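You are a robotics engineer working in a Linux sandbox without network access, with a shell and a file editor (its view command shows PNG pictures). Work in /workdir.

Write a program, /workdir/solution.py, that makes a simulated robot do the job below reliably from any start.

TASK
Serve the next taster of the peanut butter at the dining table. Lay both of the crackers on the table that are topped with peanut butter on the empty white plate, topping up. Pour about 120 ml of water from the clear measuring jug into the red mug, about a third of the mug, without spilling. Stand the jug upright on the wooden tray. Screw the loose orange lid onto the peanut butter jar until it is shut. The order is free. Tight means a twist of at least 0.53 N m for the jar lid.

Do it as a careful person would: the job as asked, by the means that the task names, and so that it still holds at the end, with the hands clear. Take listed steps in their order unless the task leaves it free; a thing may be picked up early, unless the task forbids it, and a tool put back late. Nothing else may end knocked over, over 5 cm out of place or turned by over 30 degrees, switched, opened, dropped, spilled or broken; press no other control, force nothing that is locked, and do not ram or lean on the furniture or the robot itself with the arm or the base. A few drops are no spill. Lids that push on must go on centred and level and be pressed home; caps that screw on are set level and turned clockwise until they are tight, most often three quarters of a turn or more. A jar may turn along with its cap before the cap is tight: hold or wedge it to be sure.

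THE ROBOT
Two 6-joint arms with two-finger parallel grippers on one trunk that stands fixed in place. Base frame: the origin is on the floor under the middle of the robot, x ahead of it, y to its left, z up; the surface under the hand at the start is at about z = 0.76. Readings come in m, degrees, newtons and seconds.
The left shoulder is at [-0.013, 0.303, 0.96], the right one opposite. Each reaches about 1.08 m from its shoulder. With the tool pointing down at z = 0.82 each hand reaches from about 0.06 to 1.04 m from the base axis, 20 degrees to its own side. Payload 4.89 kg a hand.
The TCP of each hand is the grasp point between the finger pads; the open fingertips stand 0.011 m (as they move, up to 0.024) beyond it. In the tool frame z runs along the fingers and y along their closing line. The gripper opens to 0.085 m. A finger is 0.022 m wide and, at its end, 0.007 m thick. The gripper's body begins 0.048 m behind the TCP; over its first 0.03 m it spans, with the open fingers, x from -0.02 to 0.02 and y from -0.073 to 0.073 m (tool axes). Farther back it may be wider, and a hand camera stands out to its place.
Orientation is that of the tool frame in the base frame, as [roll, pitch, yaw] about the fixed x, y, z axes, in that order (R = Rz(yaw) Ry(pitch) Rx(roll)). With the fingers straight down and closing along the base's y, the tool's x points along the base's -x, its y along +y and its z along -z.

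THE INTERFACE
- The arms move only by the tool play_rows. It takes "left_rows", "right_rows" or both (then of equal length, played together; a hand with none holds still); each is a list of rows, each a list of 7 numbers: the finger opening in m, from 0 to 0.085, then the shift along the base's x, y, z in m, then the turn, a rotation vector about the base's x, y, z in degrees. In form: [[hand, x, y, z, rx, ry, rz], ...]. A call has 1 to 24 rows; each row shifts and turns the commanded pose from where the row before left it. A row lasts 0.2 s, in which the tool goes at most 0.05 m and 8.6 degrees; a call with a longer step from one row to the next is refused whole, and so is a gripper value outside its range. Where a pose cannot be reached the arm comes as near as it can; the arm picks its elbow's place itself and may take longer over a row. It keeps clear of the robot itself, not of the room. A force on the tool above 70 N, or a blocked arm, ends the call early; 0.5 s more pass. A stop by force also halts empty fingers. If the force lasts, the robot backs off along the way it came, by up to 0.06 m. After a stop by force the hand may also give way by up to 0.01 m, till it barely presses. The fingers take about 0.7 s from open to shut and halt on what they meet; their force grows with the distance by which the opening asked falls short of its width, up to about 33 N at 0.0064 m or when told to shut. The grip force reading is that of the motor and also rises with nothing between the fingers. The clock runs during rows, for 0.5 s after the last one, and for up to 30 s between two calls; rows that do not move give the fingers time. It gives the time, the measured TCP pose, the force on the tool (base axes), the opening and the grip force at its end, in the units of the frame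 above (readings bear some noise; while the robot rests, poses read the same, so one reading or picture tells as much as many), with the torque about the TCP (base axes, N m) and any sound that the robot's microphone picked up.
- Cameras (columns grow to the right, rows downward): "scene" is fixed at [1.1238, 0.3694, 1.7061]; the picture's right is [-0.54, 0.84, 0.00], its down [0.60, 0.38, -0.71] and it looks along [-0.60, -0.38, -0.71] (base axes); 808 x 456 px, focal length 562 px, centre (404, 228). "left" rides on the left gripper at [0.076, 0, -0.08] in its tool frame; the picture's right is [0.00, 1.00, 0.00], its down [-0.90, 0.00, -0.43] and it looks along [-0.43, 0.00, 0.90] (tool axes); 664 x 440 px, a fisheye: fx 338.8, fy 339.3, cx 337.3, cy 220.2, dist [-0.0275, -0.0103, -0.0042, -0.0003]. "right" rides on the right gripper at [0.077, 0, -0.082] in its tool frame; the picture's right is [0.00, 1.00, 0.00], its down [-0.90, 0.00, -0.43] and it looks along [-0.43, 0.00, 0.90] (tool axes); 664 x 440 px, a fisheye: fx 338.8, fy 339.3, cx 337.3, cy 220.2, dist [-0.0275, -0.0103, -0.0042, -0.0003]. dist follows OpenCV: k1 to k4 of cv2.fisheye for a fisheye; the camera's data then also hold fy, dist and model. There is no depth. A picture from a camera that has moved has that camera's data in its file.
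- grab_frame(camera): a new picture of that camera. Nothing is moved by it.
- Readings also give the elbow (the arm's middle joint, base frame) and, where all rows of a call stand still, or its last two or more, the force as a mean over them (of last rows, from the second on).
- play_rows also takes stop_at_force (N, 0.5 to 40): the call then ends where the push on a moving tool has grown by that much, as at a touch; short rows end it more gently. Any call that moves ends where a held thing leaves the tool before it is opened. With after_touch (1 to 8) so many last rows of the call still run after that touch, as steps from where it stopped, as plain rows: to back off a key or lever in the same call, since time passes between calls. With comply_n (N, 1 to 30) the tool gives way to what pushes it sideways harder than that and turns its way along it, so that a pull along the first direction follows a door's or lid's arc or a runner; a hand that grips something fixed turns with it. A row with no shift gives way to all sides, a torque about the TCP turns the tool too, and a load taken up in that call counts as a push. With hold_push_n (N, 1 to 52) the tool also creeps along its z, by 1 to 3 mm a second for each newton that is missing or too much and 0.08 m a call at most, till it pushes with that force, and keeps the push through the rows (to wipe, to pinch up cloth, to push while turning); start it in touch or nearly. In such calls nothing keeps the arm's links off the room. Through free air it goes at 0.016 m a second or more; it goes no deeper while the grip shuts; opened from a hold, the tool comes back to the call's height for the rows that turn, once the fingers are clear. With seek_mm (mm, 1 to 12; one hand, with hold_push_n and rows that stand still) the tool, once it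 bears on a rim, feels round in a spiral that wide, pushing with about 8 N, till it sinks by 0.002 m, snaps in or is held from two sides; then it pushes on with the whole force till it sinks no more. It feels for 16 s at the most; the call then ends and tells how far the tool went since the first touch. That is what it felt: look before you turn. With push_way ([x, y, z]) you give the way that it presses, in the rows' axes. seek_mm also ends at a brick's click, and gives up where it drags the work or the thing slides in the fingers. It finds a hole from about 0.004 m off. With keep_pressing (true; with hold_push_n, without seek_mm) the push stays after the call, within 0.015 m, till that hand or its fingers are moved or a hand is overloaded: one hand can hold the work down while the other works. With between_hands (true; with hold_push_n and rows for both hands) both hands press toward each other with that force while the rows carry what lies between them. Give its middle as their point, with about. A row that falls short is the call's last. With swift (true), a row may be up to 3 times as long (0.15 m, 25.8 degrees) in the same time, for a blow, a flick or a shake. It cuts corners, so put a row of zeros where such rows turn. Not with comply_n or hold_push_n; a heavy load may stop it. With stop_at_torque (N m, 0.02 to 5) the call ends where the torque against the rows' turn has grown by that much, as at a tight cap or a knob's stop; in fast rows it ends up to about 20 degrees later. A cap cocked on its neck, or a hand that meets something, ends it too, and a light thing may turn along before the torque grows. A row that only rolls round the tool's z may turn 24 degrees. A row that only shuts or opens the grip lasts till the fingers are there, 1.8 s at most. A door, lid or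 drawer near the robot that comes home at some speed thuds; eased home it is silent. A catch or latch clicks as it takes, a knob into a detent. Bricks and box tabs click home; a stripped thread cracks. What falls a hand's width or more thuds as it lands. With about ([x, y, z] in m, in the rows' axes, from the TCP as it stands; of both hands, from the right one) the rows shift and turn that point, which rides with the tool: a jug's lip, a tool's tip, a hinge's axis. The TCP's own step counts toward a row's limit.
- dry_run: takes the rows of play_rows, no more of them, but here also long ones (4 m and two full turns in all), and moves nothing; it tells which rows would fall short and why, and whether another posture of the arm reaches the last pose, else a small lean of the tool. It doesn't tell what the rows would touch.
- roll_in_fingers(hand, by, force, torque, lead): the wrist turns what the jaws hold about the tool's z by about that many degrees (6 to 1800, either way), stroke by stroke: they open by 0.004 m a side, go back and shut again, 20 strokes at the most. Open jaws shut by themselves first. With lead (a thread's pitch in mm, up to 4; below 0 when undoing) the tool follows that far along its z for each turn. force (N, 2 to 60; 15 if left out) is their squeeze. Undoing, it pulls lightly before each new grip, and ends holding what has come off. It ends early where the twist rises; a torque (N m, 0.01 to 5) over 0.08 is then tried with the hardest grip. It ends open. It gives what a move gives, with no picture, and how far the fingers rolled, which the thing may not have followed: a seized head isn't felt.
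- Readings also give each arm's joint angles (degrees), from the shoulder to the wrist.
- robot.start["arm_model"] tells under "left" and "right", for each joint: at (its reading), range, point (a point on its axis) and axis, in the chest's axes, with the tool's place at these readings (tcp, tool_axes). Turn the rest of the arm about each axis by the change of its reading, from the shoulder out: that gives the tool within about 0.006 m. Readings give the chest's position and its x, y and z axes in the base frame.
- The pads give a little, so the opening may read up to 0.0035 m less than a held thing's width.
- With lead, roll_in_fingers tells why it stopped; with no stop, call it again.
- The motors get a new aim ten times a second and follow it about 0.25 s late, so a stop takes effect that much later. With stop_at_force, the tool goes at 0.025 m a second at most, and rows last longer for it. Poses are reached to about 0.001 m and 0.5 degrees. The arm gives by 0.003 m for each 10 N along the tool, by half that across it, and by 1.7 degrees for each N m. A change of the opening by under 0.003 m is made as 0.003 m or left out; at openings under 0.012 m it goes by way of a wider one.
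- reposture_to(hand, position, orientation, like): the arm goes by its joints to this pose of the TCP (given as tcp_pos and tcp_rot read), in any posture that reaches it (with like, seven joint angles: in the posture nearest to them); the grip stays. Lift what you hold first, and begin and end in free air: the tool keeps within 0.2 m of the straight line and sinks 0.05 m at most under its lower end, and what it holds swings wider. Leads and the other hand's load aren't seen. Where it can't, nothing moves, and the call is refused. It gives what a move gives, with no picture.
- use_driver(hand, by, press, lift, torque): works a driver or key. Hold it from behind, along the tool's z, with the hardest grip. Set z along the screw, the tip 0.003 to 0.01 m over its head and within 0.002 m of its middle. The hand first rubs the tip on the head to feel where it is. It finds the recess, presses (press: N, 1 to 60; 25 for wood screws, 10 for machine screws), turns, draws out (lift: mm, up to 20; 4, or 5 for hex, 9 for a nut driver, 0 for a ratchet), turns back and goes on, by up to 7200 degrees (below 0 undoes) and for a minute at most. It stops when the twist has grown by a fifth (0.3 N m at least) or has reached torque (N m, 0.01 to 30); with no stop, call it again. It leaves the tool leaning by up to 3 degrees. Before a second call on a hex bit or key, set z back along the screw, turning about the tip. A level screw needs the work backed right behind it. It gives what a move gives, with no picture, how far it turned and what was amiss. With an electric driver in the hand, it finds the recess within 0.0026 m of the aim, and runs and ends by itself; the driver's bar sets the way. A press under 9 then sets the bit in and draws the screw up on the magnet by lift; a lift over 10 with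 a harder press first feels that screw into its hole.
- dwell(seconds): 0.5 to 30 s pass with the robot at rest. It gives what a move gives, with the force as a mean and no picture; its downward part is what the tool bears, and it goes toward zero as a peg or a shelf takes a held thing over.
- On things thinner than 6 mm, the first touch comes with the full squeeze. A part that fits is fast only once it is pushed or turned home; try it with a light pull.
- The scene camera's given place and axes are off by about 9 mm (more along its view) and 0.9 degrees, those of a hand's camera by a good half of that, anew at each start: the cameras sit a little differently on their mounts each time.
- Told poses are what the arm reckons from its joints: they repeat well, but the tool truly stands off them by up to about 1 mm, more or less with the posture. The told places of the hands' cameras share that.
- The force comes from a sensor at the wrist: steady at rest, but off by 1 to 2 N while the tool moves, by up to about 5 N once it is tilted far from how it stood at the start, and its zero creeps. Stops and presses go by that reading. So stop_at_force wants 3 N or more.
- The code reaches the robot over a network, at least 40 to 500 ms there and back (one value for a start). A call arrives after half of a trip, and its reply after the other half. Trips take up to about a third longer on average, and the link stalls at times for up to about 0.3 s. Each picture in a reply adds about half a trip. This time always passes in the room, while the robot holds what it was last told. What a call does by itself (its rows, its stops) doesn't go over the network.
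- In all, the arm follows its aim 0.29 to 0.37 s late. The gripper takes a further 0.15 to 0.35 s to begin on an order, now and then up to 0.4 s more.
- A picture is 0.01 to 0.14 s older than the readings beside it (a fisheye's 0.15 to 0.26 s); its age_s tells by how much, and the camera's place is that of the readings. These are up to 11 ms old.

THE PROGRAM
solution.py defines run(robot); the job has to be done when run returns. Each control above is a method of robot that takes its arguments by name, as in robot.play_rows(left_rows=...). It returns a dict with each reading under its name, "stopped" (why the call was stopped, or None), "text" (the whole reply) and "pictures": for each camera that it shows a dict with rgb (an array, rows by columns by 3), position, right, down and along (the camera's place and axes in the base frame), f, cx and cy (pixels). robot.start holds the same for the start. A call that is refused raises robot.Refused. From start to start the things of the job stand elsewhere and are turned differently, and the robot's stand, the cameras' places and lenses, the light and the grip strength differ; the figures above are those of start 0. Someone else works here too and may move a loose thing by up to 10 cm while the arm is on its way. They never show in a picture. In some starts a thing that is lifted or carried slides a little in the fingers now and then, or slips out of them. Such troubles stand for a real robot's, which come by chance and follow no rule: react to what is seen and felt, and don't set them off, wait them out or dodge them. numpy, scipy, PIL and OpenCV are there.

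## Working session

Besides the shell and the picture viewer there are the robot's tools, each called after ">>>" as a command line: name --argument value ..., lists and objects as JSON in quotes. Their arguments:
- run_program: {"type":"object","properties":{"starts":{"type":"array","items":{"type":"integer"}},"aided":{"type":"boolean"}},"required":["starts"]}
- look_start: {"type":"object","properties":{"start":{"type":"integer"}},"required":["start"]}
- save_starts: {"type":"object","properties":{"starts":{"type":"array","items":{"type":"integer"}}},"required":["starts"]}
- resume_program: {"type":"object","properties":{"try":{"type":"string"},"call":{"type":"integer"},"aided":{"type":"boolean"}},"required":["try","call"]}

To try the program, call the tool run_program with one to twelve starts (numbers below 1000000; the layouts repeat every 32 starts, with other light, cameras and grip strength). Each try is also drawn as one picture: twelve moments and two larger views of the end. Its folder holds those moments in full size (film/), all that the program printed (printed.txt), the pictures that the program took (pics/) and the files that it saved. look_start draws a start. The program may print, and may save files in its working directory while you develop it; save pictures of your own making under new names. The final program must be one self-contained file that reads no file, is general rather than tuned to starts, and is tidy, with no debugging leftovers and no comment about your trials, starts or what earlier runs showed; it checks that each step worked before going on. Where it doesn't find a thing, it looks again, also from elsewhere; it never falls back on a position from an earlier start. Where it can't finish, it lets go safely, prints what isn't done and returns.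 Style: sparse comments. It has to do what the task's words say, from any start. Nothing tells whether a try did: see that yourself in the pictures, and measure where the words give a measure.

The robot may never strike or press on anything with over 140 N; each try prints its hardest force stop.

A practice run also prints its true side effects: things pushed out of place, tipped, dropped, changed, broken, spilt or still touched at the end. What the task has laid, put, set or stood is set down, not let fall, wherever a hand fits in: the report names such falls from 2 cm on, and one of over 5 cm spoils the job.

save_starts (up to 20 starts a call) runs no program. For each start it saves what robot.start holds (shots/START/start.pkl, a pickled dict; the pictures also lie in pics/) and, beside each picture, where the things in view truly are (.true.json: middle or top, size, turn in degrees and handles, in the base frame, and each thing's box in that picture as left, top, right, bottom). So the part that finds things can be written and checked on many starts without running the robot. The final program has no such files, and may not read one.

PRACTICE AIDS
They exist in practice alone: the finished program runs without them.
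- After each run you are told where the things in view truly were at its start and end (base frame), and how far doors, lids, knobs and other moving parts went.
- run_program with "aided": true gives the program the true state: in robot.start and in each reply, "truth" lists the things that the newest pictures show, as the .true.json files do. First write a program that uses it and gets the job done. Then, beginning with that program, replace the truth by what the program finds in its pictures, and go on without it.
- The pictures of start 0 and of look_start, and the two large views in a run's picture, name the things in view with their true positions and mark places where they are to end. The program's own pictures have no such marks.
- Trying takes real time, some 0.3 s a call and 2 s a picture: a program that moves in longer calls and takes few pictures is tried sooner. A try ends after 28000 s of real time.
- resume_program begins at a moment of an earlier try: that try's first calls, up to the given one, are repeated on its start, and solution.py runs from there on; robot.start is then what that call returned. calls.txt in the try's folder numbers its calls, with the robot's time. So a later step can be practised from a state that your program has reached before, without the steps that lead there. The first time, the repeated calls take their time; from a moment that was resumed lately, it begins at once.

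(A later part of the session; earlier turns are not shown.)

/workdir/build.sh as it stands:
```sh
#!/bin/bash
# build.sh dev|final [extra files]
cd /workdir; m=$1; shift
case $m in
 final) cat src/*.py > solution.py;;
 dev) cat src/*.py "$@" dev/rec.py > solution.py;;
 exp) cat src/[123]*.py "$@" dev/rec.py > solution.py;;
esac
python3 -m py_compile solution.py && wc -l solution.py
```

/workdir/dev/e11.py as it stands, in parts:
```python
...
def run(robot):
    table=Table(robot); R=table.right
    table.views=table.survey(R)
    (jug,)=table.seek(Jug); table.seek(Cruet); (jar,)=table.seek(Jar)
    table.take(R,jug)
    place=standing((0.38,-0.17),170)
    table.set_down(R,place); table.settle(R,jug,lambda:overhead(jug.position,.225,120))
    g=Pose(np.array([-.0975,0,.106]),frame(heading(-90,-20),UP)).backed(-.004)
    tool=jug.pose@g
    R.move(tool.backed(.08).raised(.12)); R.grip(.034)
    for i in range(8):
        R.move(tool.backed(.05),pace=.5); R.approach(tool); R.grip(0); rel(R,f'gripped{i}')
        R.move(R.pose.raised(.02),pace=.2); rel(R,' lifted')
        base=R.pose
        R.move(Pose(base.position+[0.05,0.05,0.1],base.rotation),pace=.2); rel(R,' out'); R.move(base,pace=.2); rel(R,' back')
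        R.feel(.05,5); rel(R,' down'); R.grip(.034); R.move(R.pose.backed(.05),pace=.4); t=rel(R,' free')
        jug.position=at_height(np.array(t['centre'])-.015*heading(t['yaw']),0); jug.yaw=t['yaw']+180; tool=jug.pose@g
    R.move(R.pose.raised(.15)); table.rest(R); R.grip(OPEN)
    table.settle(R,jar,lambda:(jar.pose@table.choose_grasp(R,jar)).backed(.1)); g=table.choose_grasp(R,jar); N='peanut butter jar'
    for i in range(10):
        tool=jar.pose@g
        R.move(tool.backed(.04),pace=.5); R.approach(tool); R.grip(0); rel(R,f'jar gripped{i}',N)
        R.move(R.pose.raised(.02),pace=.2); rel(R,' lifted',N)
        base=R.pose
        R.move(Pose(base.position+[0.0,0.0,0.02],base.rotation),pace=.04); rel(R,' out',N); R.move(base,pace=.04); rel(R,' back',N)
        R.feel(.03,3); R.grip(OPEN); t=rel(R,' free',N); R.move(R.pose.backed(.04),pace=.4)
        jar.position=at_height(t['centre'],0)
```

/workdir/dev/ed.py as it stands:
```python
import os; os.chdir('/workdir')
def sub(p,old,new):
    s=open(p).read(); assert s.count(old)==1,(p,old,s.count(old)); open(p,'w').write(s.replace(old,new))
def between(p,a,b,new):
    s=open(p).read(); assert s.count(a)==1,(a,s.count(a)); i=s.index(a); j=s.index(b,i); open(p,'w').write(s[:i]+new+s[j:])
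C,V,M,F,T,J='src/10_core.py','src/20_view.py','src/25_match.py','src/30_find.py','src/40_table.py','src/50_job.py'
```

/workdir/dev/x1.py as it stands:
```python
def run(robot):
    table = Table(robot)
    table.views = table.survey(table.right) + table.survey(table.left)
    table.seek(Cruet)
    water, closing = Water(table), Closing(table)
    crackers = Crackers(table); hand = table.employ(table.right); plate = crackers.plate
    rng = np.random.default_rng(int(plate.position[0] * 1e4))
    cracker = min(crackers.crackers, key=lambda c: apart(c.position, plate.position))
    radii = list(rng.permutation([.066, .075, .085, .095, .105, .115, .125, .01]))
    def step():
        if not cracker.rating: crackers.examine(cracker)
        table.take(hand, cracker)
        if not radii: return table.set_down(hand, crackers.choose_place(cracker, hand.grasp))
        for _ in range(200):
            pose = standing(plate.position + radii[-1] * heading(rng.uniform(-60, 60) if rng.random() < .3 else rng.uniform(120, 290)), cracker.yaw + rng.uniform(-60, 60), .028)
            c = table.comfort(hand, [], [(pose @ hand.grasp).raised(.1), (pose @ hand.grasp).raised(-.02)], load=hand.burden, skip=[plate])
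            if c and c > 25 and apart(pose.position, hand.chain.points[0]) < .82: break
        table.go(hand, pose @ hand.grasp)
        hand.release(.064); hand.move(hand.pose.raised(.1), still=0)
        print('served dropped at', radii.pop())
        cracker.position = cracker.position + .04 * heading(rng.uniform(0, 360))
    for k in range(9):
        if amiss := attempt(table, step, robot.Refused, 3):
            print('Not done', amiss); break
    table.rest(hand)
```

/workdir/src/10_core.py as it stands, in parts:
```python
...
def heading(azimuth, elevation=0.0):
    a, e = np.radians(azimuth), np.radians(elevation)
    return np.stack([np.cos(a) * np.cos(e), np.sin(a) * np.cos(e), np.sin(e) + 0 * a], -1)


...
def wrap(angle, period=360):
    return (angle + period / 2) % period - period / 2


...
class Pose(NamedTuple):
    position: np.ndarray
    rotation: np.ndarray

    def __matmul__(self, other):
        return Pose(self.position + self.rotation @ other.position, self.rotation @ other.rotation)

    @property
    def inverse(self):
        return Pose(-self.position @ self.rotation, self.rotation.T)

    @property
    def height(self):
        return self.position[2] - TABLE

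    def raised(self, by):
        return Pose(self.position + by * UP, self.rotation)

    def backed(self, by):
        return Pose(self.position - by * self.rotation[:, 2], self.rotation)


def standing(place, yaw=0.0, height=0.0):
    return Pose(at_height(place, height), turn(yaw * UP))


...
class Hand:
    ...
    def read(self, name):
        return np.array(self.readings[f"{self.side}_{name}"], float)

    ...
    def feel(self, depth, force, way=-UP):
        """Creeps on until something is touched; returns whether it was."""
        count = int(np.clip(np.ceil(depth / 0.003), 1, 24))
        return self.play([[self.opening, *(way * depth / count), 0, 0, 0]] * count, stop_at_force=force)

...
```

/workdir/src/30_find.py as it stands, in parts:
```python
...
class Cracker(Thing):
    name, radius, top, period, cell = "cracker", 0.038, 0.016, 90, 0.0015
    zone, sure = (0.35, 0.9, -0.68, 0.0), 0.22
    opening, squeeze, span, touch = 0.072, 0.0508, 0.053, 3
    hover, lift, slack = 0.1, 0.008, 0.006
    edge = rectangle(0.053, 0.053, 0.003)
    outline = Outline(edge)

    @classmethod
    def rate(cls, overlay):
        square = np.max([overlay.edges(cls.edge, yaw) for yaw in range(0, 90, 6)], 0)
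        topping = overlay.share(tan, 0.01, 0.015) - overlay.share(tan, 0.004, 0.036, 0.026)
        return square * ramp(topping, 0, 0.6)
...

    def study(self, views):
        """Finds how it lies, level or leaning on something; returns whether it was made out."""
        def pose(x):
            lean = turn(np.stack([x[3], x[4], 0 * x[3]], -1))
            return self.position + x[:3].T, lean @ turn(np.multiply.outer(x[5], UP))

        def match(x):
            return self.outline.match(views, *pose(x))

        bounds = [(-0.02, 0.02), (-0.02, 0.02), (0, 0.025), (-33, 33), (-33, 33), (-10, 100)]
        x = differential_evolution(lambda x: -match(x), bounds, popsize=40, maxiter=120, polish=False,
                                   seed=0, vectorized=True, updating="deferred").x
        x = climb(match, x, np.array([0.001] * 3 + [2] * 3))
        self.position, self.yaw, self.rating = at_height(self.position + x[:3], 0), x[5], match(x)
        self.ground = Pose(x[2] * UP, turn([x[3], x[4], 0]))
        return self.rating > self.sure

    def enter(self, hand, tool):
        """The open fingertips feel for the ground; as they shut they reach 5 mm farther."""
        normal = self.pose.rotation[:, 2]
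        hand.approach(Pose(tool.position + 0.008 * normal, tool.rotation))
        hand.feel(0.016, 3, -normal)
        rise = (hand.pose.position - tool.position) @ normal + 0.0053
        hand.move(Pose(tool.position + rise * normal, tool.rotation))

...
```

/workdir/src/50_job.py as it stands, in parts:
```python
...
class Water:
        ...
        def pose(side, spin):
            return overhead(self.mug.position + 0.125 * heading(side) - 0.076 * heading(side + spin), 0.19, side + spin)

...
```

>>> run_program --starts '[10,1,5]' --aided true

```text
start 10: the program ran to its end; ended at 548 s after 227 calls; force stops 0; side effects: none; picture: runs/024_start10/film.png
truly, at the start (base frame, m): topped cracker middle [0.506, -0.334, 0.762], turned -168.0 degrees; snack plate middle [0.62, -0.08, 0.77], turned -180.0 degrees; topped cracker middle [0.505, -0.247, 0.762], turned 69.0 degrees; measuring jug middle [0.401, -0.059, 0.832], turned 11.0 degrees; mug middle [0.275, 0.087, 0.807], turned 13.0 degrees; wooden tray middle [0.404, 0.445, 0.791], turned -10.0 degrees; peanut butter jar middle [0.529, -0.458, 0.808], turned -25.0 degrees; peanut butter dollop middle [0.505, -0.334, 0.769]; pine cone middle [0.629, -0.709, 0.943], turned -160.0 degrees; pepper shaker cap middle [0.603, -0.682, 0.864], turned -180.0 degrees; brew button middle [0.82, -0.662, 1.02], slid to -0.0 (shut 0.0, open 0.002); jar lid middle [0.599, -0.256, 0.77], turned -180.0 degrees; tasting card middle [0.67, -0.318, 0.76], its own corners [[0.766, -0.271, 0.76], [0.597, -0.24, 0.76], [0.574, -0.364, 0.76], [0.743, -0.395, 0.76]], 100% lying open; peanut butter dollop middle [0.504, -0.248, 0.768]; salt shaker cap middle [0.663, -0.682, 0.864], turned -180.0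 degrees; mini pumpkin middle [0.39, -0.728, 0.957], turned -160.0 degrees
truly, at the end (base frame, m): topped cracker middle [0.506, -0.334, 0.762], turned -168.0 degrees; snack plate middle [0.618, -0.082, 0.77], turned 177.0 degrees; topped cracker middle [0.566, -0.14, 0.777], turned 138.0 degrees; measuring jug middle [0.401, -0.059, 0.832], turned 11.0 degrees; mug middle [0.275, 0.087, 0.807], turned 13.0 degrees; wooden tray middle [0.404, 0.445, 0.791], turned -10.0 degrees; peanut butter jar middle [0.529, -0.458, 0.808], turned -25.0 degrees; brew button middle [0.82, -0.662, 1.02], slid to -0.0 (shut 0.0, open 0.002); pine cone middle [0.629, -0.709, 0.943], turned -160.0 degrees; pepper shaker cap middle [0.603, -0.682, 0.864], turned -180.0 degrees; salt shaker cap middle [0.663, -0.682, 0.864], turned -180.0 degrees; coffee maker lid middle [0.842, -0.796, 1.103], turned to -0.0 degrees (shut 0.0, open 100.0)
truly, parts that move: brew button slides from 0 (shut) to 2 (open) mm: -0 at the start, -0 to -0 on the way, -0 at the end; frozen button slides from 0 (shut) to 2 (open) mm: -0 at the start, -0 to -0 on the way, -0 at the end; coffee maker lid turns from 0 (shut) to 100 (open) degrees: -0 at the start, -0 to -0 on the way, -0 at the end; browning dial turns from 0 (shut) to 250 (open) degrees: 100 at the start, 100 to 100 on the way, 100 at the end
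54 served dropped at 0.01
81 served dropped at 0.066
110 served dropped at 0.115
138 served dropped at 0.085
163 served dropped at 0.095
181 Trouble: the cracker is not squarely between the fingers
202 Trouble: the cracker is not squarely between the fingers
223 Trouble: the cracker is not squarely between the fingers
226 Not done the cracker is not squarely between the fingers

start 1: the program ran to its end; ended at 373 s after 174 calls; force stops 0; side effects: none; picture: runs/024_start1/film.png
truly, at the start (base frame, m): topped cracker middle [0.559, -0.416, 0.762], turned 178.0 degrees; snack plate middle [0.67, -0.13, 0.77], turned -180.0 degrees; topped cracker middle [0.534, -0.294, 0.762], turned 80.0 degrees; measuring jug middle [0.337, -0.333, 0.832], turned -5.0 degrees; mug middle [0.331, 0.076, 0.807], turned -165.0 degrees; wooden tray middle [0.424, 0.364, 0.791], turned -39.0 degrees; peanut butter jar middle [0.835, -0.358, 0.808], turned -112.0 degrees; peanut butter dollop middle [0.558, -0.416, 0.769]; peanut butter dollop middle [0.533, -0.295, 0.768]; mug middle [0.735, 0.205, 0.807], turned 150.0 degrees; jar lid middle [0.649, -0.306, 0.77], turned -180.0 degrees; mini pumpkin middle [0.44, -0.778, 0.957], turned -160.0 degrees; teaspoon middle [0.755, 0.035, 0.767], turned -85.0 degrees; frozen button middle [0.493, -0.724, 0.837], slid to -0.0 (shut 0.0, open 0.002); tasting card middle [0.72, -0.368, 0.76], its own corners [[0.816, -0.321, 0.76], [0.647, -0.29, 0.76], [0.624, -0.414, 0.76], [0.793, -0.445, 0.76]], 100% lying open; browning dial middle [0.421, -0.706, 0.809], turned to 100.0 degrees (shut 0.0, open 250.0)
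truly, at the end (base frame, m): topped cracker middle [0.559, -0.416, 0.762], turned 178.0 degrees; snack plate middle [0.671, -0.129, 0.77], turned 179.0 degrees; topped cracker middle [0.729, -0.097, 0.776], turned 135.0 degrees; measuring jug middle [0.337, -0.333, 0.832], turned -5.0 degrees; mug middle [0.331, 0.076, 0.807], turned -165.0 degrees; wooden tray middle [0.424, 0.364, 0.791], turned -39.0 degrees; peanut butter jar middle [0.835, -0.358, 0.808], turned -112.0 degrees; brew button middle [0.87, -0.712, 1.02], slid to -0.0 (shut 0.0, open 0.002); pine cone middle [0.679, -0.759, 0.943], turned -160.0 degrees; peanut butter dollop middle [0.558, -0.416, 0.769]
truly, parts that move: frozen button slides from 0 (shut) to 2 (open) mm: -0 at the start, -0 to -0 on the way, -0 at the end; browning dial turns from 0 (shut) to 250 (open) degrees: 100 at the start, 100 to 100 on the way, 100 at the end; reheat button slides from 0 (shut) to 2 (open) mm: -0 at the start, -0 to -0 on the way, -0 at the end; brew button slides from 0 (shut) to 2 (open) mm: -0 at the start, -0 to -0 on the way, -0 at the end; strong button slides from 0 (shut) to 2 (open) mm: -0 at the start, -0 to -0 on the way, -0 at the end
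54 served dropped at 0.01
77 served dropped at 0.115
108 served dropped at 0.075
126 Trouble: the cracker is not squarely between the fingers
148 Trouble: the cracker is not squarely between the fingers
170 Trouble: the cracker is not squarely between the fingers
173 Not done the cracker is not squarely between the fingers

start 5: the program ran to its end; ended at 630 s after 299 calls; force stops 0; side effects: none; picture: runs/024_start5/film.png
truly, at the start (base frame, m): topped cracker middle [0.611, -0.46, 0.762], turned -159.0 degrees; snack plate middle [0.67, -0.03, 0.77], turned 180.0 degrees; topped cracker middle [0.589, -0.37, 0.762], turned -165.0 degrees; measuring jug middle [0.413, -0.218, 0.832], turned 101.0 degrees; mug middle [0.377, 0.124, 0.807], turned -15.0 degrees; wooden tray middle [0.451, 0.334, 0.791], turned -6.0 degrees; peanut butter jar middle [0.887, -0.197, 0.808], turned 35.0 degrees; pine cone middle [0.679, -0.659, 0.943], turned -160.0 degrees; brew button middle [0.87, -0.612, 1.02], slid to -0.0 (shut 0.0, open 0.002); pepper shaker cap middle [0.653, -0.632, 0.864], turned 180.0 degrees; salt shaker cap middle [0.713, -0.632, 0.864], turned 180.0 degrees; stop button middle [0.896, -0.611, 1.002], slid to -0.0 (shut 0.0, open 0.002); painted pumpkin middle [0.642, -0.768, 0.983], turned 180.0 degrees; mini pumpkin middle [0.44, -0.678, 0.957], turned -160.0 degrees; vinegar cruet cap middle [0.655, -0.692, 0.864], turned 180.0 degrees; strong button middle [0.914, -0.613, 1.002], slid to -0.0 (shut 0.0, open 0.002)
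truly, at the end (base frame, m): topped cracker middle [0.611, -0.46, 0.762], turned -159.0 degrees; snack plate middle [0.671, -0.03, 0.77], turned -180.0 degrees; topped cracker middle [0.677, 0.006, 0.768], turned -99.0 degrees; measuring jug middle [0.413, -0.218, 0.832], turned 101.0 degrees; mug middle [0.377, 0.124, 0.807], turned -15.0 degrees; wooden tray middle [0.451, 0.334, 0.791], turned -6.0 degrees; peanut butter jar middle [0.887, -0.197, 0.808], turned 35.0 degrees; pine cone middle [0.679, -0.659, 0.943], turned -160.0 degrees; brew button middle [0.87, -0.612, 1.02], slid to -0.0 (shut 0.0, open 0.002); pepper shaker cap middle [0.653, -0.632, 0.864], turned 180.0 degrees; mini pumpkin middle [0.44, -0.678, 0.957], turned -160.0 degrees; salt shaker cap middle [0.713, -0.632, 0.864], turned 180.0 degrees; painted pumpkin middle [0.642, -0.768, 0.983], turned 180.0 degrees; vinegar cruet cap middle [0.655, -0.692, 0.864], turned 180.0 degrees; peanut butter dollop middle [0.61, -0.461, 0.769]; coffee maker lid middle [0.892, -0.747, 1.103], turned to -0.0 degrees (shut 0.0, open 100.0)
truly, parts that move: brew button slides from 0 (shut) to 2 (open) mm: -0 at the start, -0 to -0 on the way, -0 at the end; stop button slides from 0 (shut) to 2 (open) mm: -0 at the start, -0 to -0 on the way, -0 at the end; strong button slides from 0 (shut) to 2 (open) mm: -0 at the start, -0 to -0 on the way, -0 at the end; coffee maker lid turns from 0 (shut) to 100 (open) degrees: -0 at the start, -0 to -0 on the way, -0 at the end; frozen button slides from 0 (shut) to 2 (open) mm: -0 at the start, -0 to -0 on the way, -0 at the end; cancel button slides from 0 (shut) to 2 (open) mm: -0 at the start, -0 to -0 on the way, -0 at the end; browning dial turns from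 0 (shut) to 250 (open) degrees: 100 at the start, 100 to 100 on the way, 100 at the end
54 served dropped at 0.075
82 served dropped at 0.115
106 Trouble: the cracker slipped out of the right hand
139 served dropped at 0.125
162 served dropped at 0.085
186 served dropped at 0.095
213 served dropped at 0.01
240 served dropped at 0.066
268 served dropped at 0.105
```

```bash
cd /workdir; for s in 10 1 5; do echo == $s; grep -E "study|feel|took|Trouble|dropped" runs/024_start$s/log.txt | cut -c1-150 | sed -e 's/^ *\([0-9]*\) *[0-9.]*/\1/' -e 's/ foot None//' -e 's/took cracker right//'; done
```

```text
== 10
47 feel None True h 0.0154
50  yaw -110 lean 0 w 0.0533 h 0.0282
54 served dropped at 0.01
70 study True [ 0.6302 -0.0778  0.7646] tilt 2 yaw 30 rating 0.67 [([0.631, -0.078, 0.768], 30.0, 0)]
74 feel None True h 0.0227
77  yaw -60 lean 2 w 0.0529 h 0.0359
81 served dropped at 0.066
97 study True [ 0.6858 -0.0874  0.7725] tilt 13 yaw 36 rating 0.66 [([0.685, -0.088, 0.776], 35.0, 12)]
102 feel None True h 0.0287
105  yaw -144 lean 13 w 0.0533 h 0.0423
110 served dropped at 0.115
126 study True [0.5458 0.0138 0.7715] tilt 21 yaw 80 rating 0.71 [([0.546, 0.014, 0.775], 81.0, 20)]
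130 feel None False h 0.0266
133  yaw -12 lean 13 w 0.0533 h 0.0397
138 served dropped at 0.085
151 study True [ 0.6411 -0.1574  0.7735] tilt 17 yaw 7 rating 0.7 [([0.641, -0.157, 0.777], 7.0, 18)]
155 feel None True h 0.0309
158  yaw 97 lean 17 w 0.0529 h 0.0436
163 served dropped at 0.095
175 study True [ 0.5651 -0.1411  0.7745] tilt 19 yaw 48 rating 0.69 [([0.567, -0.141, 0.777], 47.0, 19)]
179 feel None True h 0.0325
181 Trouble: the cracker is not squarely between the fingers
196 study True [ 0.565  -0.1407  0.7743] tilt 18 yaw 48 rating 0.69 [([0.566, -0.141, 0.777], 47.0, 19)]
200 feel None True h 0.0328
202 Trouble: the cracker is not squarely between the fingers
217 study True [ 0.5644 -0.1403  0.7746] tilt 19 yaw 48 rating 0.7 [([0.566, -0.141, 0.777], 48.0, 19)]
221 feel None True h 0.0323
223 Trouble: the cracker is not squarely between the fingers
== 1
47 feel None True h 0.0156
50  yaw -100 lean 0 w 0.0532 h 0.029
54 served dropped at 0.01
66 study True [ 0.6697 -0.1407  0.7648] tilt 0 yaw 58 rating 0.63 [([0.669, -0.14, 0.768], 57.0, 0)]
70 feel None True h 0.0219
73  yaw 58 lean 1 w 0.0532 h 0.035
77 served dropped at 0.115
93 study True [ 0.5554 -0.0819  0.769 ] tilt 24 yaw 80 rating 0.77 [([0.555, -0.081, 0.772], 79.0, 23)]
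97 feel None False h 0.021
100  yaw -10 lean 24 w 0.0532 h 0.0336
108 served dropped at 0.075
120 study True [ 0.7286 -0.0956  0.7735] tilt 16 yaw 43 rating 0.69 [([0.728, -0.096, 0.776], 43.0, 16)]
124 feel None True h 0.0311
126 Trouble: the cracker is not squarely between the fingers
142 study True [ 0.7279 -0.0952  0.7735] tilt 16 yaw 43 rating 0.7 [([0.728, -0.095, 0.776], 43.0, 16)]
146 feel None True h 0.0301
148 Trouble: the cracker is not squarely between the fingers
164 study True [ 0.7287 -0.0958  0.7736] tilt 16 yaw 45 rating 0.69 [([0.728, -0.096, 0.776], 44.0, 16)]
168 feel None True h 0.0302
170 Trouble: the cracker is not squarely between the fingers
== 5
47 feel None True h 0.0153
50  yaw 105 lean 0 w 0.0532 h 0.0287
54 served dropped at 0.075
70 study True [ 0.6341 -0.0929  0.7722] tilt 16 yaw 67 rating 0.71 [([0.634, -0.092, 0.776], 67.0, 16)]
74 feel None True h 0.0291
77  yaw -113 lean 16 w 0.0528 h 0.0425
82 served dropped at 0.115
98 study True [ 0.5552 -0.0744  0.7688] tilt 23 yaw 8 rating 0.74 [([0.553, -0.073, 0.772], 8.0, 23)]
102 feel None False h 0.0203
105  yaw 7 lean 13 w 0.0528 h 0.0334
106 Trouble: the cracker slipped out of the right hand
126 study True [ 0.5537 -0.0752  0.7684] tilt 21 yaw 11 rating 0.78 [([0.552, -0.075, 0.772], 11.0, 22)]
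131 feel None False h 0.0227
134  yaw -169 lean 1 w 0.0532 h 0.0356
139 served dropped at 0.125
151 study True [ 0.776  -0.1131  0.7576] tilt 3 yaw 35 rating 0.57 [([0.776, -0.113, 0.762], 35.0, 0)]
155 feel None True h 0.0184
158  yaw 125 lean 10 w 0.0528 h 0.0316
162 served dropped at 0.085
174 study True [ 0.6509 -0.1092  0.7752] tilt 17 yaw 14 rating 0.73 [([0.651, -0.108, 0.778], 15.0, 17)]
178 feel None True h 0.0319
181  yaw 104 lean 17 w 0.0532 h 0.0446
186 served dropped at 0.095
202 study True [ 0.5768 -0.0293  0.7781] tilt 2 yaw 57 rating 0.73 [([0.577, -0.029, 0.782], 57.0, 0)]
206 feel None False h 0.0307
209  yaw -33 lean 2 w 0.0532 h 0.0434
213 served dropped at 0.01
229 study True [ 0.6701 -0.0405  0.7643] tilt 1 yaw 28 rating 0.66 [([0.67, -0.04, 0.768], 28.0, 0)]
233 feel None True h 0.0221
236  yaw -62 lean 1 w 0.0528 h 0.0356
240 served dropped at 0.066
256 study True [0.6298 0.0201 0.7728] tilt 13 yaw 73 rating 0.66 [([0.63, 0.02, 0.775], 72.0, 12)]
260 feel None True h 0.0284
263  yaw -17 lean 13 w 0.0532 h 0.0402
268 served dropped at 0.105
285 study True [ 0.5978 -0.1141  0.7725] tilt 21 yaw 9 rating 0.69 [([0.597, -0.114, 0.776], 11.0, 23)]
289 feel None False h 0.026
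292  yaw -83 lean 16 w 0.0532 h 0.0377
296 feel cracker True h 0.0281 foot 0.0059
```

```bash
cd /workdir && cat > /tmp/e.py <<'E'
exec(open('/workdir/dev/ed.py').read())
sub(F,'''    opening, squeeze, span, touch = 0.072, 0.0508, 0.053, 3
''','''    squeeze, span, touch = 0.0508, 0.053, 3
''')
sub(F,'''    def study(self, views):''','''    @property
    def opening(self):
        """On the plate's slope the fingers have to stay close to it."""
        return 0.06 if self.tilt > 6 else 0.072

    def study(self, views):''')
sub(F,'''as they shut they reach 5 mm farther."""
        normal = self.pose.rotation[:, 2]
''','''as they shut they reach farther."""
        normal, reach = self.pose.rotation[:, 2], 0.27 * (self.opening - self.span)
''')
sub(F,"hand.feel(0.016, 3, -normal)","hand.feel(0.011 + reach, 3, -normal)")
sub(F,"@ normal + 0.0053","@ normal + reach")
s=open('dev/x1.py').read()
s=s.replace("[.066, .075, .085, .095, .105, .115, .125, .01]","[.066, .075, .08, .085, .09, .095, .1]")
s=s.replace("pose = standing(plate.position + radii[-1] * heading(rng.uniform(-60, 60) if rng.random() < .3 else rng.uniform(120, 290)), cracker.yaw + rng.uniform(-60, 60), .028)","az = rng.uniform(120, 290); pose = standing(plate.position + radii[-1] * heading(az), cracker.yaw + wrap(az + 45 + rng.uniform(-12, 12) - cracker.yaw, 90), .028)").replace('range(9)','range(8)')
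open('dev/x1.py','w').write(s)
E
python3 /tmp/e.py; ./build.sh dev dev/x1.py
```

```text
1881 solution.py
```

>>> run_program --starts '[1,5]' --aided true

```text
start 1: the program ran to its end; ended at 485 s after 235 calls; force stops 0; side effects: none; picture: runs/025_start1/film.png
truly, at the start (base frame, m): topped cracker middle [0.559, -0.416, 0.762], turned 178.0 degrees; snack plate middle [0.67, -0.13, 0.77], turned -180.0 degrees; topped cracker middle [0.534, -0.294, 0.762], turned 80.0 degrees; measuring jug middle [0.337, -0.333, 0.832], turned -5.0 degrees; mug middle [0.331, 0.076, 0.807], turned -165.0 degrees; wooden tray middle [0.424, 0.364, 0.791], turned -39.0 degrees; peanut butter jar middle [0.835, -0.358, 0.808], turned -112.0 degrees; peanut butter dollop middle [0.558, -0.416, 0.769]; peanut butter dollop middle [0.533, -0.295, 0.768]; mug middle [0.735, 0.205, 0.807], turned 150.0 degrees; jar lid middle [0.649, -0.306, 0.77], turned -180.0 degrees; mini pumpkin middle [0.44, -0.778, 0.957], turned -160.0 degrees; teaspoon middle [0.755, 0.035, 0.767], turned -85.0 degrees; frozen button middle [0.493, -0.724, 0.837], slid to -0.0 (shut 0.0, open 0.002); tasting card middle [0.72, -0.368, 0.76], its own corners [[0.816, -0.321, 0.76], [0.647, -0.29, 0.76], [0.624, -0.414, 0.76], [0.793, -0.445, 0.76]], 100% lying open; browning dial middle [0.421, -0.706, 0.809], turned to 100.0 degrees (shut 0.0, open 250.0)
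truly, at the end (base frame, m): topped cracker middle [0.559, -0.416, 0.762], turned 178.0 degrees; snack plate middle [0.67, -0.13, 0.77], turned 179.0 degrees; topped cracker middle [0.683, -0.099, 0.768], turned 69.0 degrees; measuring jug middle [0.337, -0.333, 0.832], turned -5.0 degrees; mug middle [0.331, 0.076, 0.807], turned -165.0 degrees; wooden tray middle [0.424, 0.364, 0.791], turned -39.0 degrees; peanut butter jar middle [0.835, -0.358, 0.808], turned -112.0 degrees; brew button middle [0.87, -0.712, 1.02], slid to -0.0 (shut 0.0, open 0.002); pine cone middle [0.679, -0.759, 0.943], turned -160.0 degrees; peanut butter dollop middle [0.558, -0.416, 0.769]
truly, parts that move: frozen button slides from 0 (shut) to 2 (open) mm: -0 at the start, -0 to -0 on the way, -0 at the end; browning dial turns from 0 (shut) to 250 (open) degrees: 100 at the start, 100 to 100 on the way, 100 at the end; reheat button slides from 0 (shut) to 2 (open) mm: -0 at the start, -0 to -0 on the way, -0 at the end; brew button slides from 0 (shut) to 2 (open) mm: -0 at the start, -0 to -0 on the way, -0 at the end; strong button slides from 0 (shut) to 2 (open) mm: -0 at the start, -0 to -0 on the way, -0 at the end
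54 served dropped at 0.085
82 served dropped at 0.066
106 served dropped at 0.075
130 served dropped at 0.1
153 served dropped at 0.08
177 served dropped at 0.09
205 served dropped at 0.095

start 5: the program ran to its end; ended at 776 s after 363 calls; force stops 0; side effects: none; picture: runs/025_start5/film.png
truly, at the start (base frame, m): topped cracker middle [0.611, -0.46, 0.762], turned -159.0 degrees; snack plate middle [0.67, -0.03, 0.77], turned 180.0 degrees; topped cracker middle [0.589, -0.37, 0.762], turned -165.0 degrees; measuring jug middle [0.413, -0.218, 0.832], turned 101.0 degrees; mug middle [0.377, 0.124, 0.807], turned -15.0 degrees; wooden tray middle [0.451, 0.334, 0.791], turned -6.0 degrees; peanut butter jar middle [0.887, -0.197, 0.808], turned 35.0 degrees; pine cone middle [0.679, -0.659, 0.943], turned -160.0 degrees; brew button middle [0.87, -0.612, 1.02], slid to -0.0 (shut 0.0, open 0.002); pepper shaker cap middle [0.653, -0.632, 0.864], turned 180.0 degrees; salt shaker cap middle [0.713, -0.632, 0.864], turned 180.0 degrees; stop button middle [0.896, -0.611, 1.002], slid to -0.0 (shut 0.0, open 0.002); painted pumpkin middle [0.642, -0.768, 0.983], turned 180.0 degrees; mini pumpkin middle [0.44, -0.678, 0.957], turned -160.0 degrees; vinegar cruet cap middle [0.655, -0.692, 0.864], turned 180.0 degrees; strong button middle [0.914, -0.613, 1.002], slid to -0.0 (shut 0.0, open 0.002)
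truly, at the end (base frame, m): topped cracker middle [0.611, -0.46, 0.762], turned -159.0 degrees; snack plate middle [0.671, -0.029, 0.77], turned -178.0 degrees; topped cracker middle [0.675, 0.003, 0.768], turned -98.0 degrees; measuring jug middle [0.413, -0.218, 0.832], turned 101.0 degrees; mug middle [0.377, 0.124, 0.807], turned -15.0 degrees; wooden tray middle [0.451, 0.334, 0.791], turned -6.0 degrees; peanut butter jar middle [0.887, -0.197, 0.808], turned 35.0 degrees; pine cone middle [0.679, -0.659, 0.943], turned -160.0 degrees; brew button middle [0.87, -0.612, 1.02], slid to -0.0 (shut 0.0, open 0.002); pepper shaker cap middle [0.653, -0.632, 0.864], turned 180.0 degrees; mini pumpkin middle [0.44, -0.678, 0.957], turned -160.0 degrees; salt shaker cap middle [0.713, -0.632, 0.864], turned 180.0 degrees; painted pumpkin middle [0.642, -0.768, 0.983], turned 180.0 degrees; vinegar cruet cap middle [0.655, -0.692, 0.864], turned 180.0 degrees; peanut butter dollop middle [0.61, -0.461, 0.769]; coffee maker lid middle [0.892, -0.747, 1.103], turned to -0.0 degrees (shut 0.0, open 100.0)
truly, parts that move: brew button slides from 0 (shut) to 2 (open) mm: -0 at the start, -0 to -0 on the way, -0 at the end; stop button slides from 0 (shut) to 2 (open) mm: -0 at the start, -0 to -0 on the way, -0 at the end; strong button slides from 0 (shut) to 2 (open) mm: -0 at the start, -0 to -0 on the way, -0 at the end; coffee maker lid turns from 0 (shut) to 100 (open) degrees: -0 at the start, -0 to -0 on the way, -0 at the end; frozen button slides from 0 (shut) to 2 (open) mm: -0 at the start, -0 to -0 on the way, -0 at the end; cancel button slides from 0 (shut) to 2 (open) mm: -0 at the start, -0 to -0 on the way, -0 at the end; browning dial turns from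 0 (shut) to 250 (open) degrees: 100 at the start, 100 to 100 on the way, 100 at the end
54 served dropped at 0.09
77 Trouble: the cracker is not squarely between the fingers
106 Trouble: the cracker slipped out of the right hand
136 served dropped at 0.1
162 Trouble: the cracker slipped out of the right hand
193 served dropped at 0.066
215 Trouble: the cracker is not squarely between the fingers
247 served dropped at 0.08
276 served dropped at 0.085
305 served dropped at 0.095
332 served dropped at 0.075
```

```bash
cd /workdir; for s in 1 5; do echo == $s; grep -E "study|feel|took|Trouble|dropped" runs/025_start$s/log.txt | cut -c1-150 | sed -e 's/^ *\([0-9]*\) *[0-9.]*/\1/' -e 's/ foot None//' -e 's/took cracker right//' -e 's/study True \[.* \(0.7[0-9]*\) *\] tilt/z \1 tilt/'; done
```

```text
== 1
47 feel None True h 0.0158
50  yaw -100 lean 0 w 0.0528 h 0.029
54 served dropped at 0.085
70 z 0.775 tilt 12 yaw 16 rating 0.73 [([0.607, -0.084, 0.778], 15.0, 15)]
74 feel None True h 0.0353
77  yaw -74 lean 12 w 0.0532 h 0.0444
82 served dropped at 0.066
94 z 0.7722 tilt 13 yaw 31 rating 0.67 [([0.646, -0.189, 0.776], 31.0, 11)]
98 feel None True h 0.0311
101  yaw -149 lean 12 w 0.0532 h 0.0409
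106 served dropped at 0.075
118 z 0.7741 tilt 15 yaw 37 rating 0.66 [([0.67, -0.203, 0.777], 37.0, 13)]
122 feel None True h 0.0329
125  yaw 127 lean 15 w 0.0528 h 0.0422
130 served dropped at 0.1
142 z 0.7723 tilt 29 yaw 78 rating 0.69 [([0.596, -0.211, 0.777], 81.0, 25)]
146 feel None True h 0.029
149  yaw 77 lean 20 w 0.0528 h 0.0384
153 served dropped at 0.08
165 z 0.7749 tilt 15 yaw 77 rating 0.68 [([0.611, -0.173, 0.777], 78.0, 13)]
169 feel None True h 0.0333
172  yaw 77 lean 15 w 0.0532 h 0.043
177 served dropped at 0.09
193 z 0.7754 tilt 14 yaw 2 rating 0.7 [([0.626, -0.066, 0.778], 1.0, 15)]
197 feel None True h 0.0349
200  yaw -88 lean 14 w 0.0528 h 0.0447
205 served dropped at 0.095
221 z 0.7788 tilt 1 yaw 11 rating 0.78 [([0.587, -0.088, 0.782], 11.0, 0)]
225 feel None False h 0.0314
228  yaw -79 lean 1 w 0.0528 h 0.0443
232 feel cracker True h 0.027 foot 0.0064
== 5
47 feel None True h 0.015
50  yaw 104 lean 0 w 0.0532 h 0.0281
54 served dropped at 0.09
70 z 0.7743 tilt 17 yaw 29 rating 0.73 [([0.624, -0.092, 0.778], 28.0, 16)]
75 feel None True h 0.0351
77 Trouble: the cracker is not squarely between the fingers
96 z 0.7743 tilt 17 yaw 30 rating 0.72 [([0.624, -0.091, 0.777], 29.0, 16)]
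101 feel None True h 0.0342
104  yaw -150 lean 17 w 0.0528 h 0.0438
106 Trouble: the cracker slipped out of the right hand
125 z 0.778 tilt 2 yaw 25 rating 0.72 [([0.621, -0.111, 0.782], 25.0, 0)]
129 feel None False h 0.0305
132  yaw -65 lean 2 w 0.0532 h 0.0437
136 served dropped at 0.1
152 z 0.7735 tilt 24 yaw 45 rating 0.7 [([0.558, -0.038, 0.777], 48.0, 24)]
157 feel None False h 0.0296
160  yaw -136 lean 17 w 0.0532 h 0.0388
162 Trouble: the cracker slipped out of the right hand
181 z 0.7712 tilt 15 yaw 55 rating 0.73 [([0.616, -0.053, 0.775], 55.0, 14)]
185 feel None True h 0.0316
188  yaw -126 lean 15 w 0.0532 h 0.0414
193 served dropped at 0.066
209 z 0.7715 tilt 10 yaw 85 rating 0.69 [([0.635, 0.023, 0.776], 85.0, 12)]
213 feel None True h 0.0331
215 Trouble: the cracker is not squarely between the fingers
235 z 0.7717 tilt 12 yaw 85 rating 0.69 [([0.635, 0.022, 0.776], 84.0, 11)]
239 feel None True h 0.0313
242  yaw -6 lean 12 w 0.0532 h 0.0404
247 served dropped at 0.08
264 z 0.7733 tilt 14 yaw 7 rating 0.65 [([0.606, 0.008, 0.777], 6.0, 14)]
268 feel None True h 0.0338
271  yaw -83 lean 14 w 0.0532 h 0.0433
276 served dropped at 0.085
292 z 0.7743 tilt 15 yaw 33 rating 0.68 [([0.592, -0.029, 0.778], 32.0, 15)]
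297 feel None True h 0.0339
300  yaw -147 lean 16 w 0.0528 h 0.0436
305 served dropped at 0.095
321 z 0.7781 tilt 1 yaw 36 rating 0.76 [([0.58, -0.001, 0.782], 36.0, 0)]
325 feel None False h 0.031
328  yaw -54 lean 1 w 0.0528 h 0.0432
332 served dropped at 0.075
349 z 0.773 tilt 14 yaw 66 rating 0.65 [([0.599, -0.042, 0.777], 64.0, 13)]
353 feel None True h 0.0327
356  yaw -24 lean 14 w 0.0532 h 0.0423
360 feel cracker True h 0.0263 foot 0.0057
```

```bash
cd /workdir && for d in runs/02[0-3]_start*; do if grep -q twist $d/log.txt 2>/dev/null; then echo == $d; grep -E "lid touch|lid sought|hold lid|twist" $d/log.txt | sed -e 's/^ *\([0-9]*\) *[0-9.]*//' | awk '{printf "%s | ",$0} END{print ""}' | sed -e 's/  */ /g' -e 's/twist //g' | cut -c1-520; fi; done
```

```text
== runs/023_start0
 hold lid right [-1.2 0. 1.4] [0. 0.1 0. ] | hold lid left [-0.2 0. -0.2] [0. 0.6 0. ] | lid touch 0.0005 | -0.23 248.0 0.0999 | 0.26 249.6 0.0999 | 0.33 251.2 0.0998 | 0.46 252.7 0.0998 | 0.41 254.0 0.0998 | 0.45 255.3 0.0997 | 0.53 256.2 0.0997 | 0.51 257.3 0.0997 | 0.62 258.1 0.0997 | 0.6 258.8 0.0997 | 0.5 259.4 0.0998 | 0.4 260.5 0.0998 | 0.7 261.8 0.0998 | 0.69 262.4 0.0999 | 0.71 263.2 0.0998 | 0.71 263.8 0.0998 | 0.69 264.6 0.0999 | 0.69 265.2 0.0999 | 0.63 266.2 0.0999 | 0.6 266.7 0.1 | 0.6 267.7 0.1 | 0.5
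== runs/023_start1
 hold lid right [-2.2 0. 1. ] [0. 0.5 0. ] | hold lid left [-0.6 0. 3.9] [ 0. -2.7 0. ] | lid touch -0.0009 | -0.34 247.9 0.1014 | 0.33 249.4 0.1014 | 0.18 250.9 0.1014 | 0.36 253.1 0.1014 | 0.44 254.5 0.1014 | 0.41 255.6 0.1014 | 0.35 256.9 0.1014 | 0.61 258.2 0.1013 | 0.56 259.0 0.1013 | 0.36 259.8 0.1013 | 0.41 261.0 0.1013 | 0.7 262.3 0.1013 | 0.57 263.0 0.1013 | 0.65 263.9 0.1013 | 0.56 264.4 0.1013 | 0.83 265.2 0.1014 | 0.76 266.0 0.1014 | 0.64 266.6 0.1014 | 0.73 267.4 0.1014 | 0.69 268.1 0.1014 | 0.68 269.0
== runs/023_start10
 hold lid right [-2.8 0. 3.4] [0. 0. 0.] | hold lid left [-0.1 0. 2.4] [0. 5.3 0. ] | lid touch 0.0187 | lid sought 0.0027 | -0.26 247.4 0.1004 | 0.11 249.0 0.1004 | 0.39 251.2 0.1004 | 0.33 252.5 0.1004 | 0.48 253.9 0.1003 | 0.57 255.0 0.1005 | 0.42 255.8 0.1005 | 0.63 257.0 0.1005 | 0.41 257.6 0.1005 | 0.6 258.8 0.1005 | 0.61 259.5 0.1005 | 0.76 260.4 0.1005 | 0.77 260.8 0.1005 | 0.58 261.6 0.1005 | 0.75 262.3 0.1006 | 0.85 263.0 0.1005 | 0.76 263.7 0.1005 | 0.76 264.4 0.1005 | 0.86 265.0 0.1005 | 
== runs/023_start5
 hold lid right [-0.4 0. -1.3] [0. 1.9 0. ] | hold lid left [0.1 0. 1.2] [0. 0.1 0. ] | lid touch -0.0014 | -0.2 249.1 0.1004 | -0.02 250.6 0.1004 | 0.14 253.2 0.1004 | 0.51 255.3 0.1005 | 0.08 256.3 0.1004 | 0.54 258.2 0.1004 | 0.57 259.2 0.1004 | 0.5 259.9 0.1004 | 0.36 261.0 0.1004 | 0.75 262.1 0.1004 | 0.72 263.0 0.1004 | 0.5 263.6 0.1004 | 0.74 264.5 0.1004 | 0.56 265.3 0.1004 | 0.54 266.0 0.1005 | 0.83 266.7 0.1004 | 0.61 267.7 0.1004 | 0.84 268.4 0.1004 | 0.63 269.0 0.1006 | 0.64 269.7 0.1004 | 0.94 270.3 0.
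```

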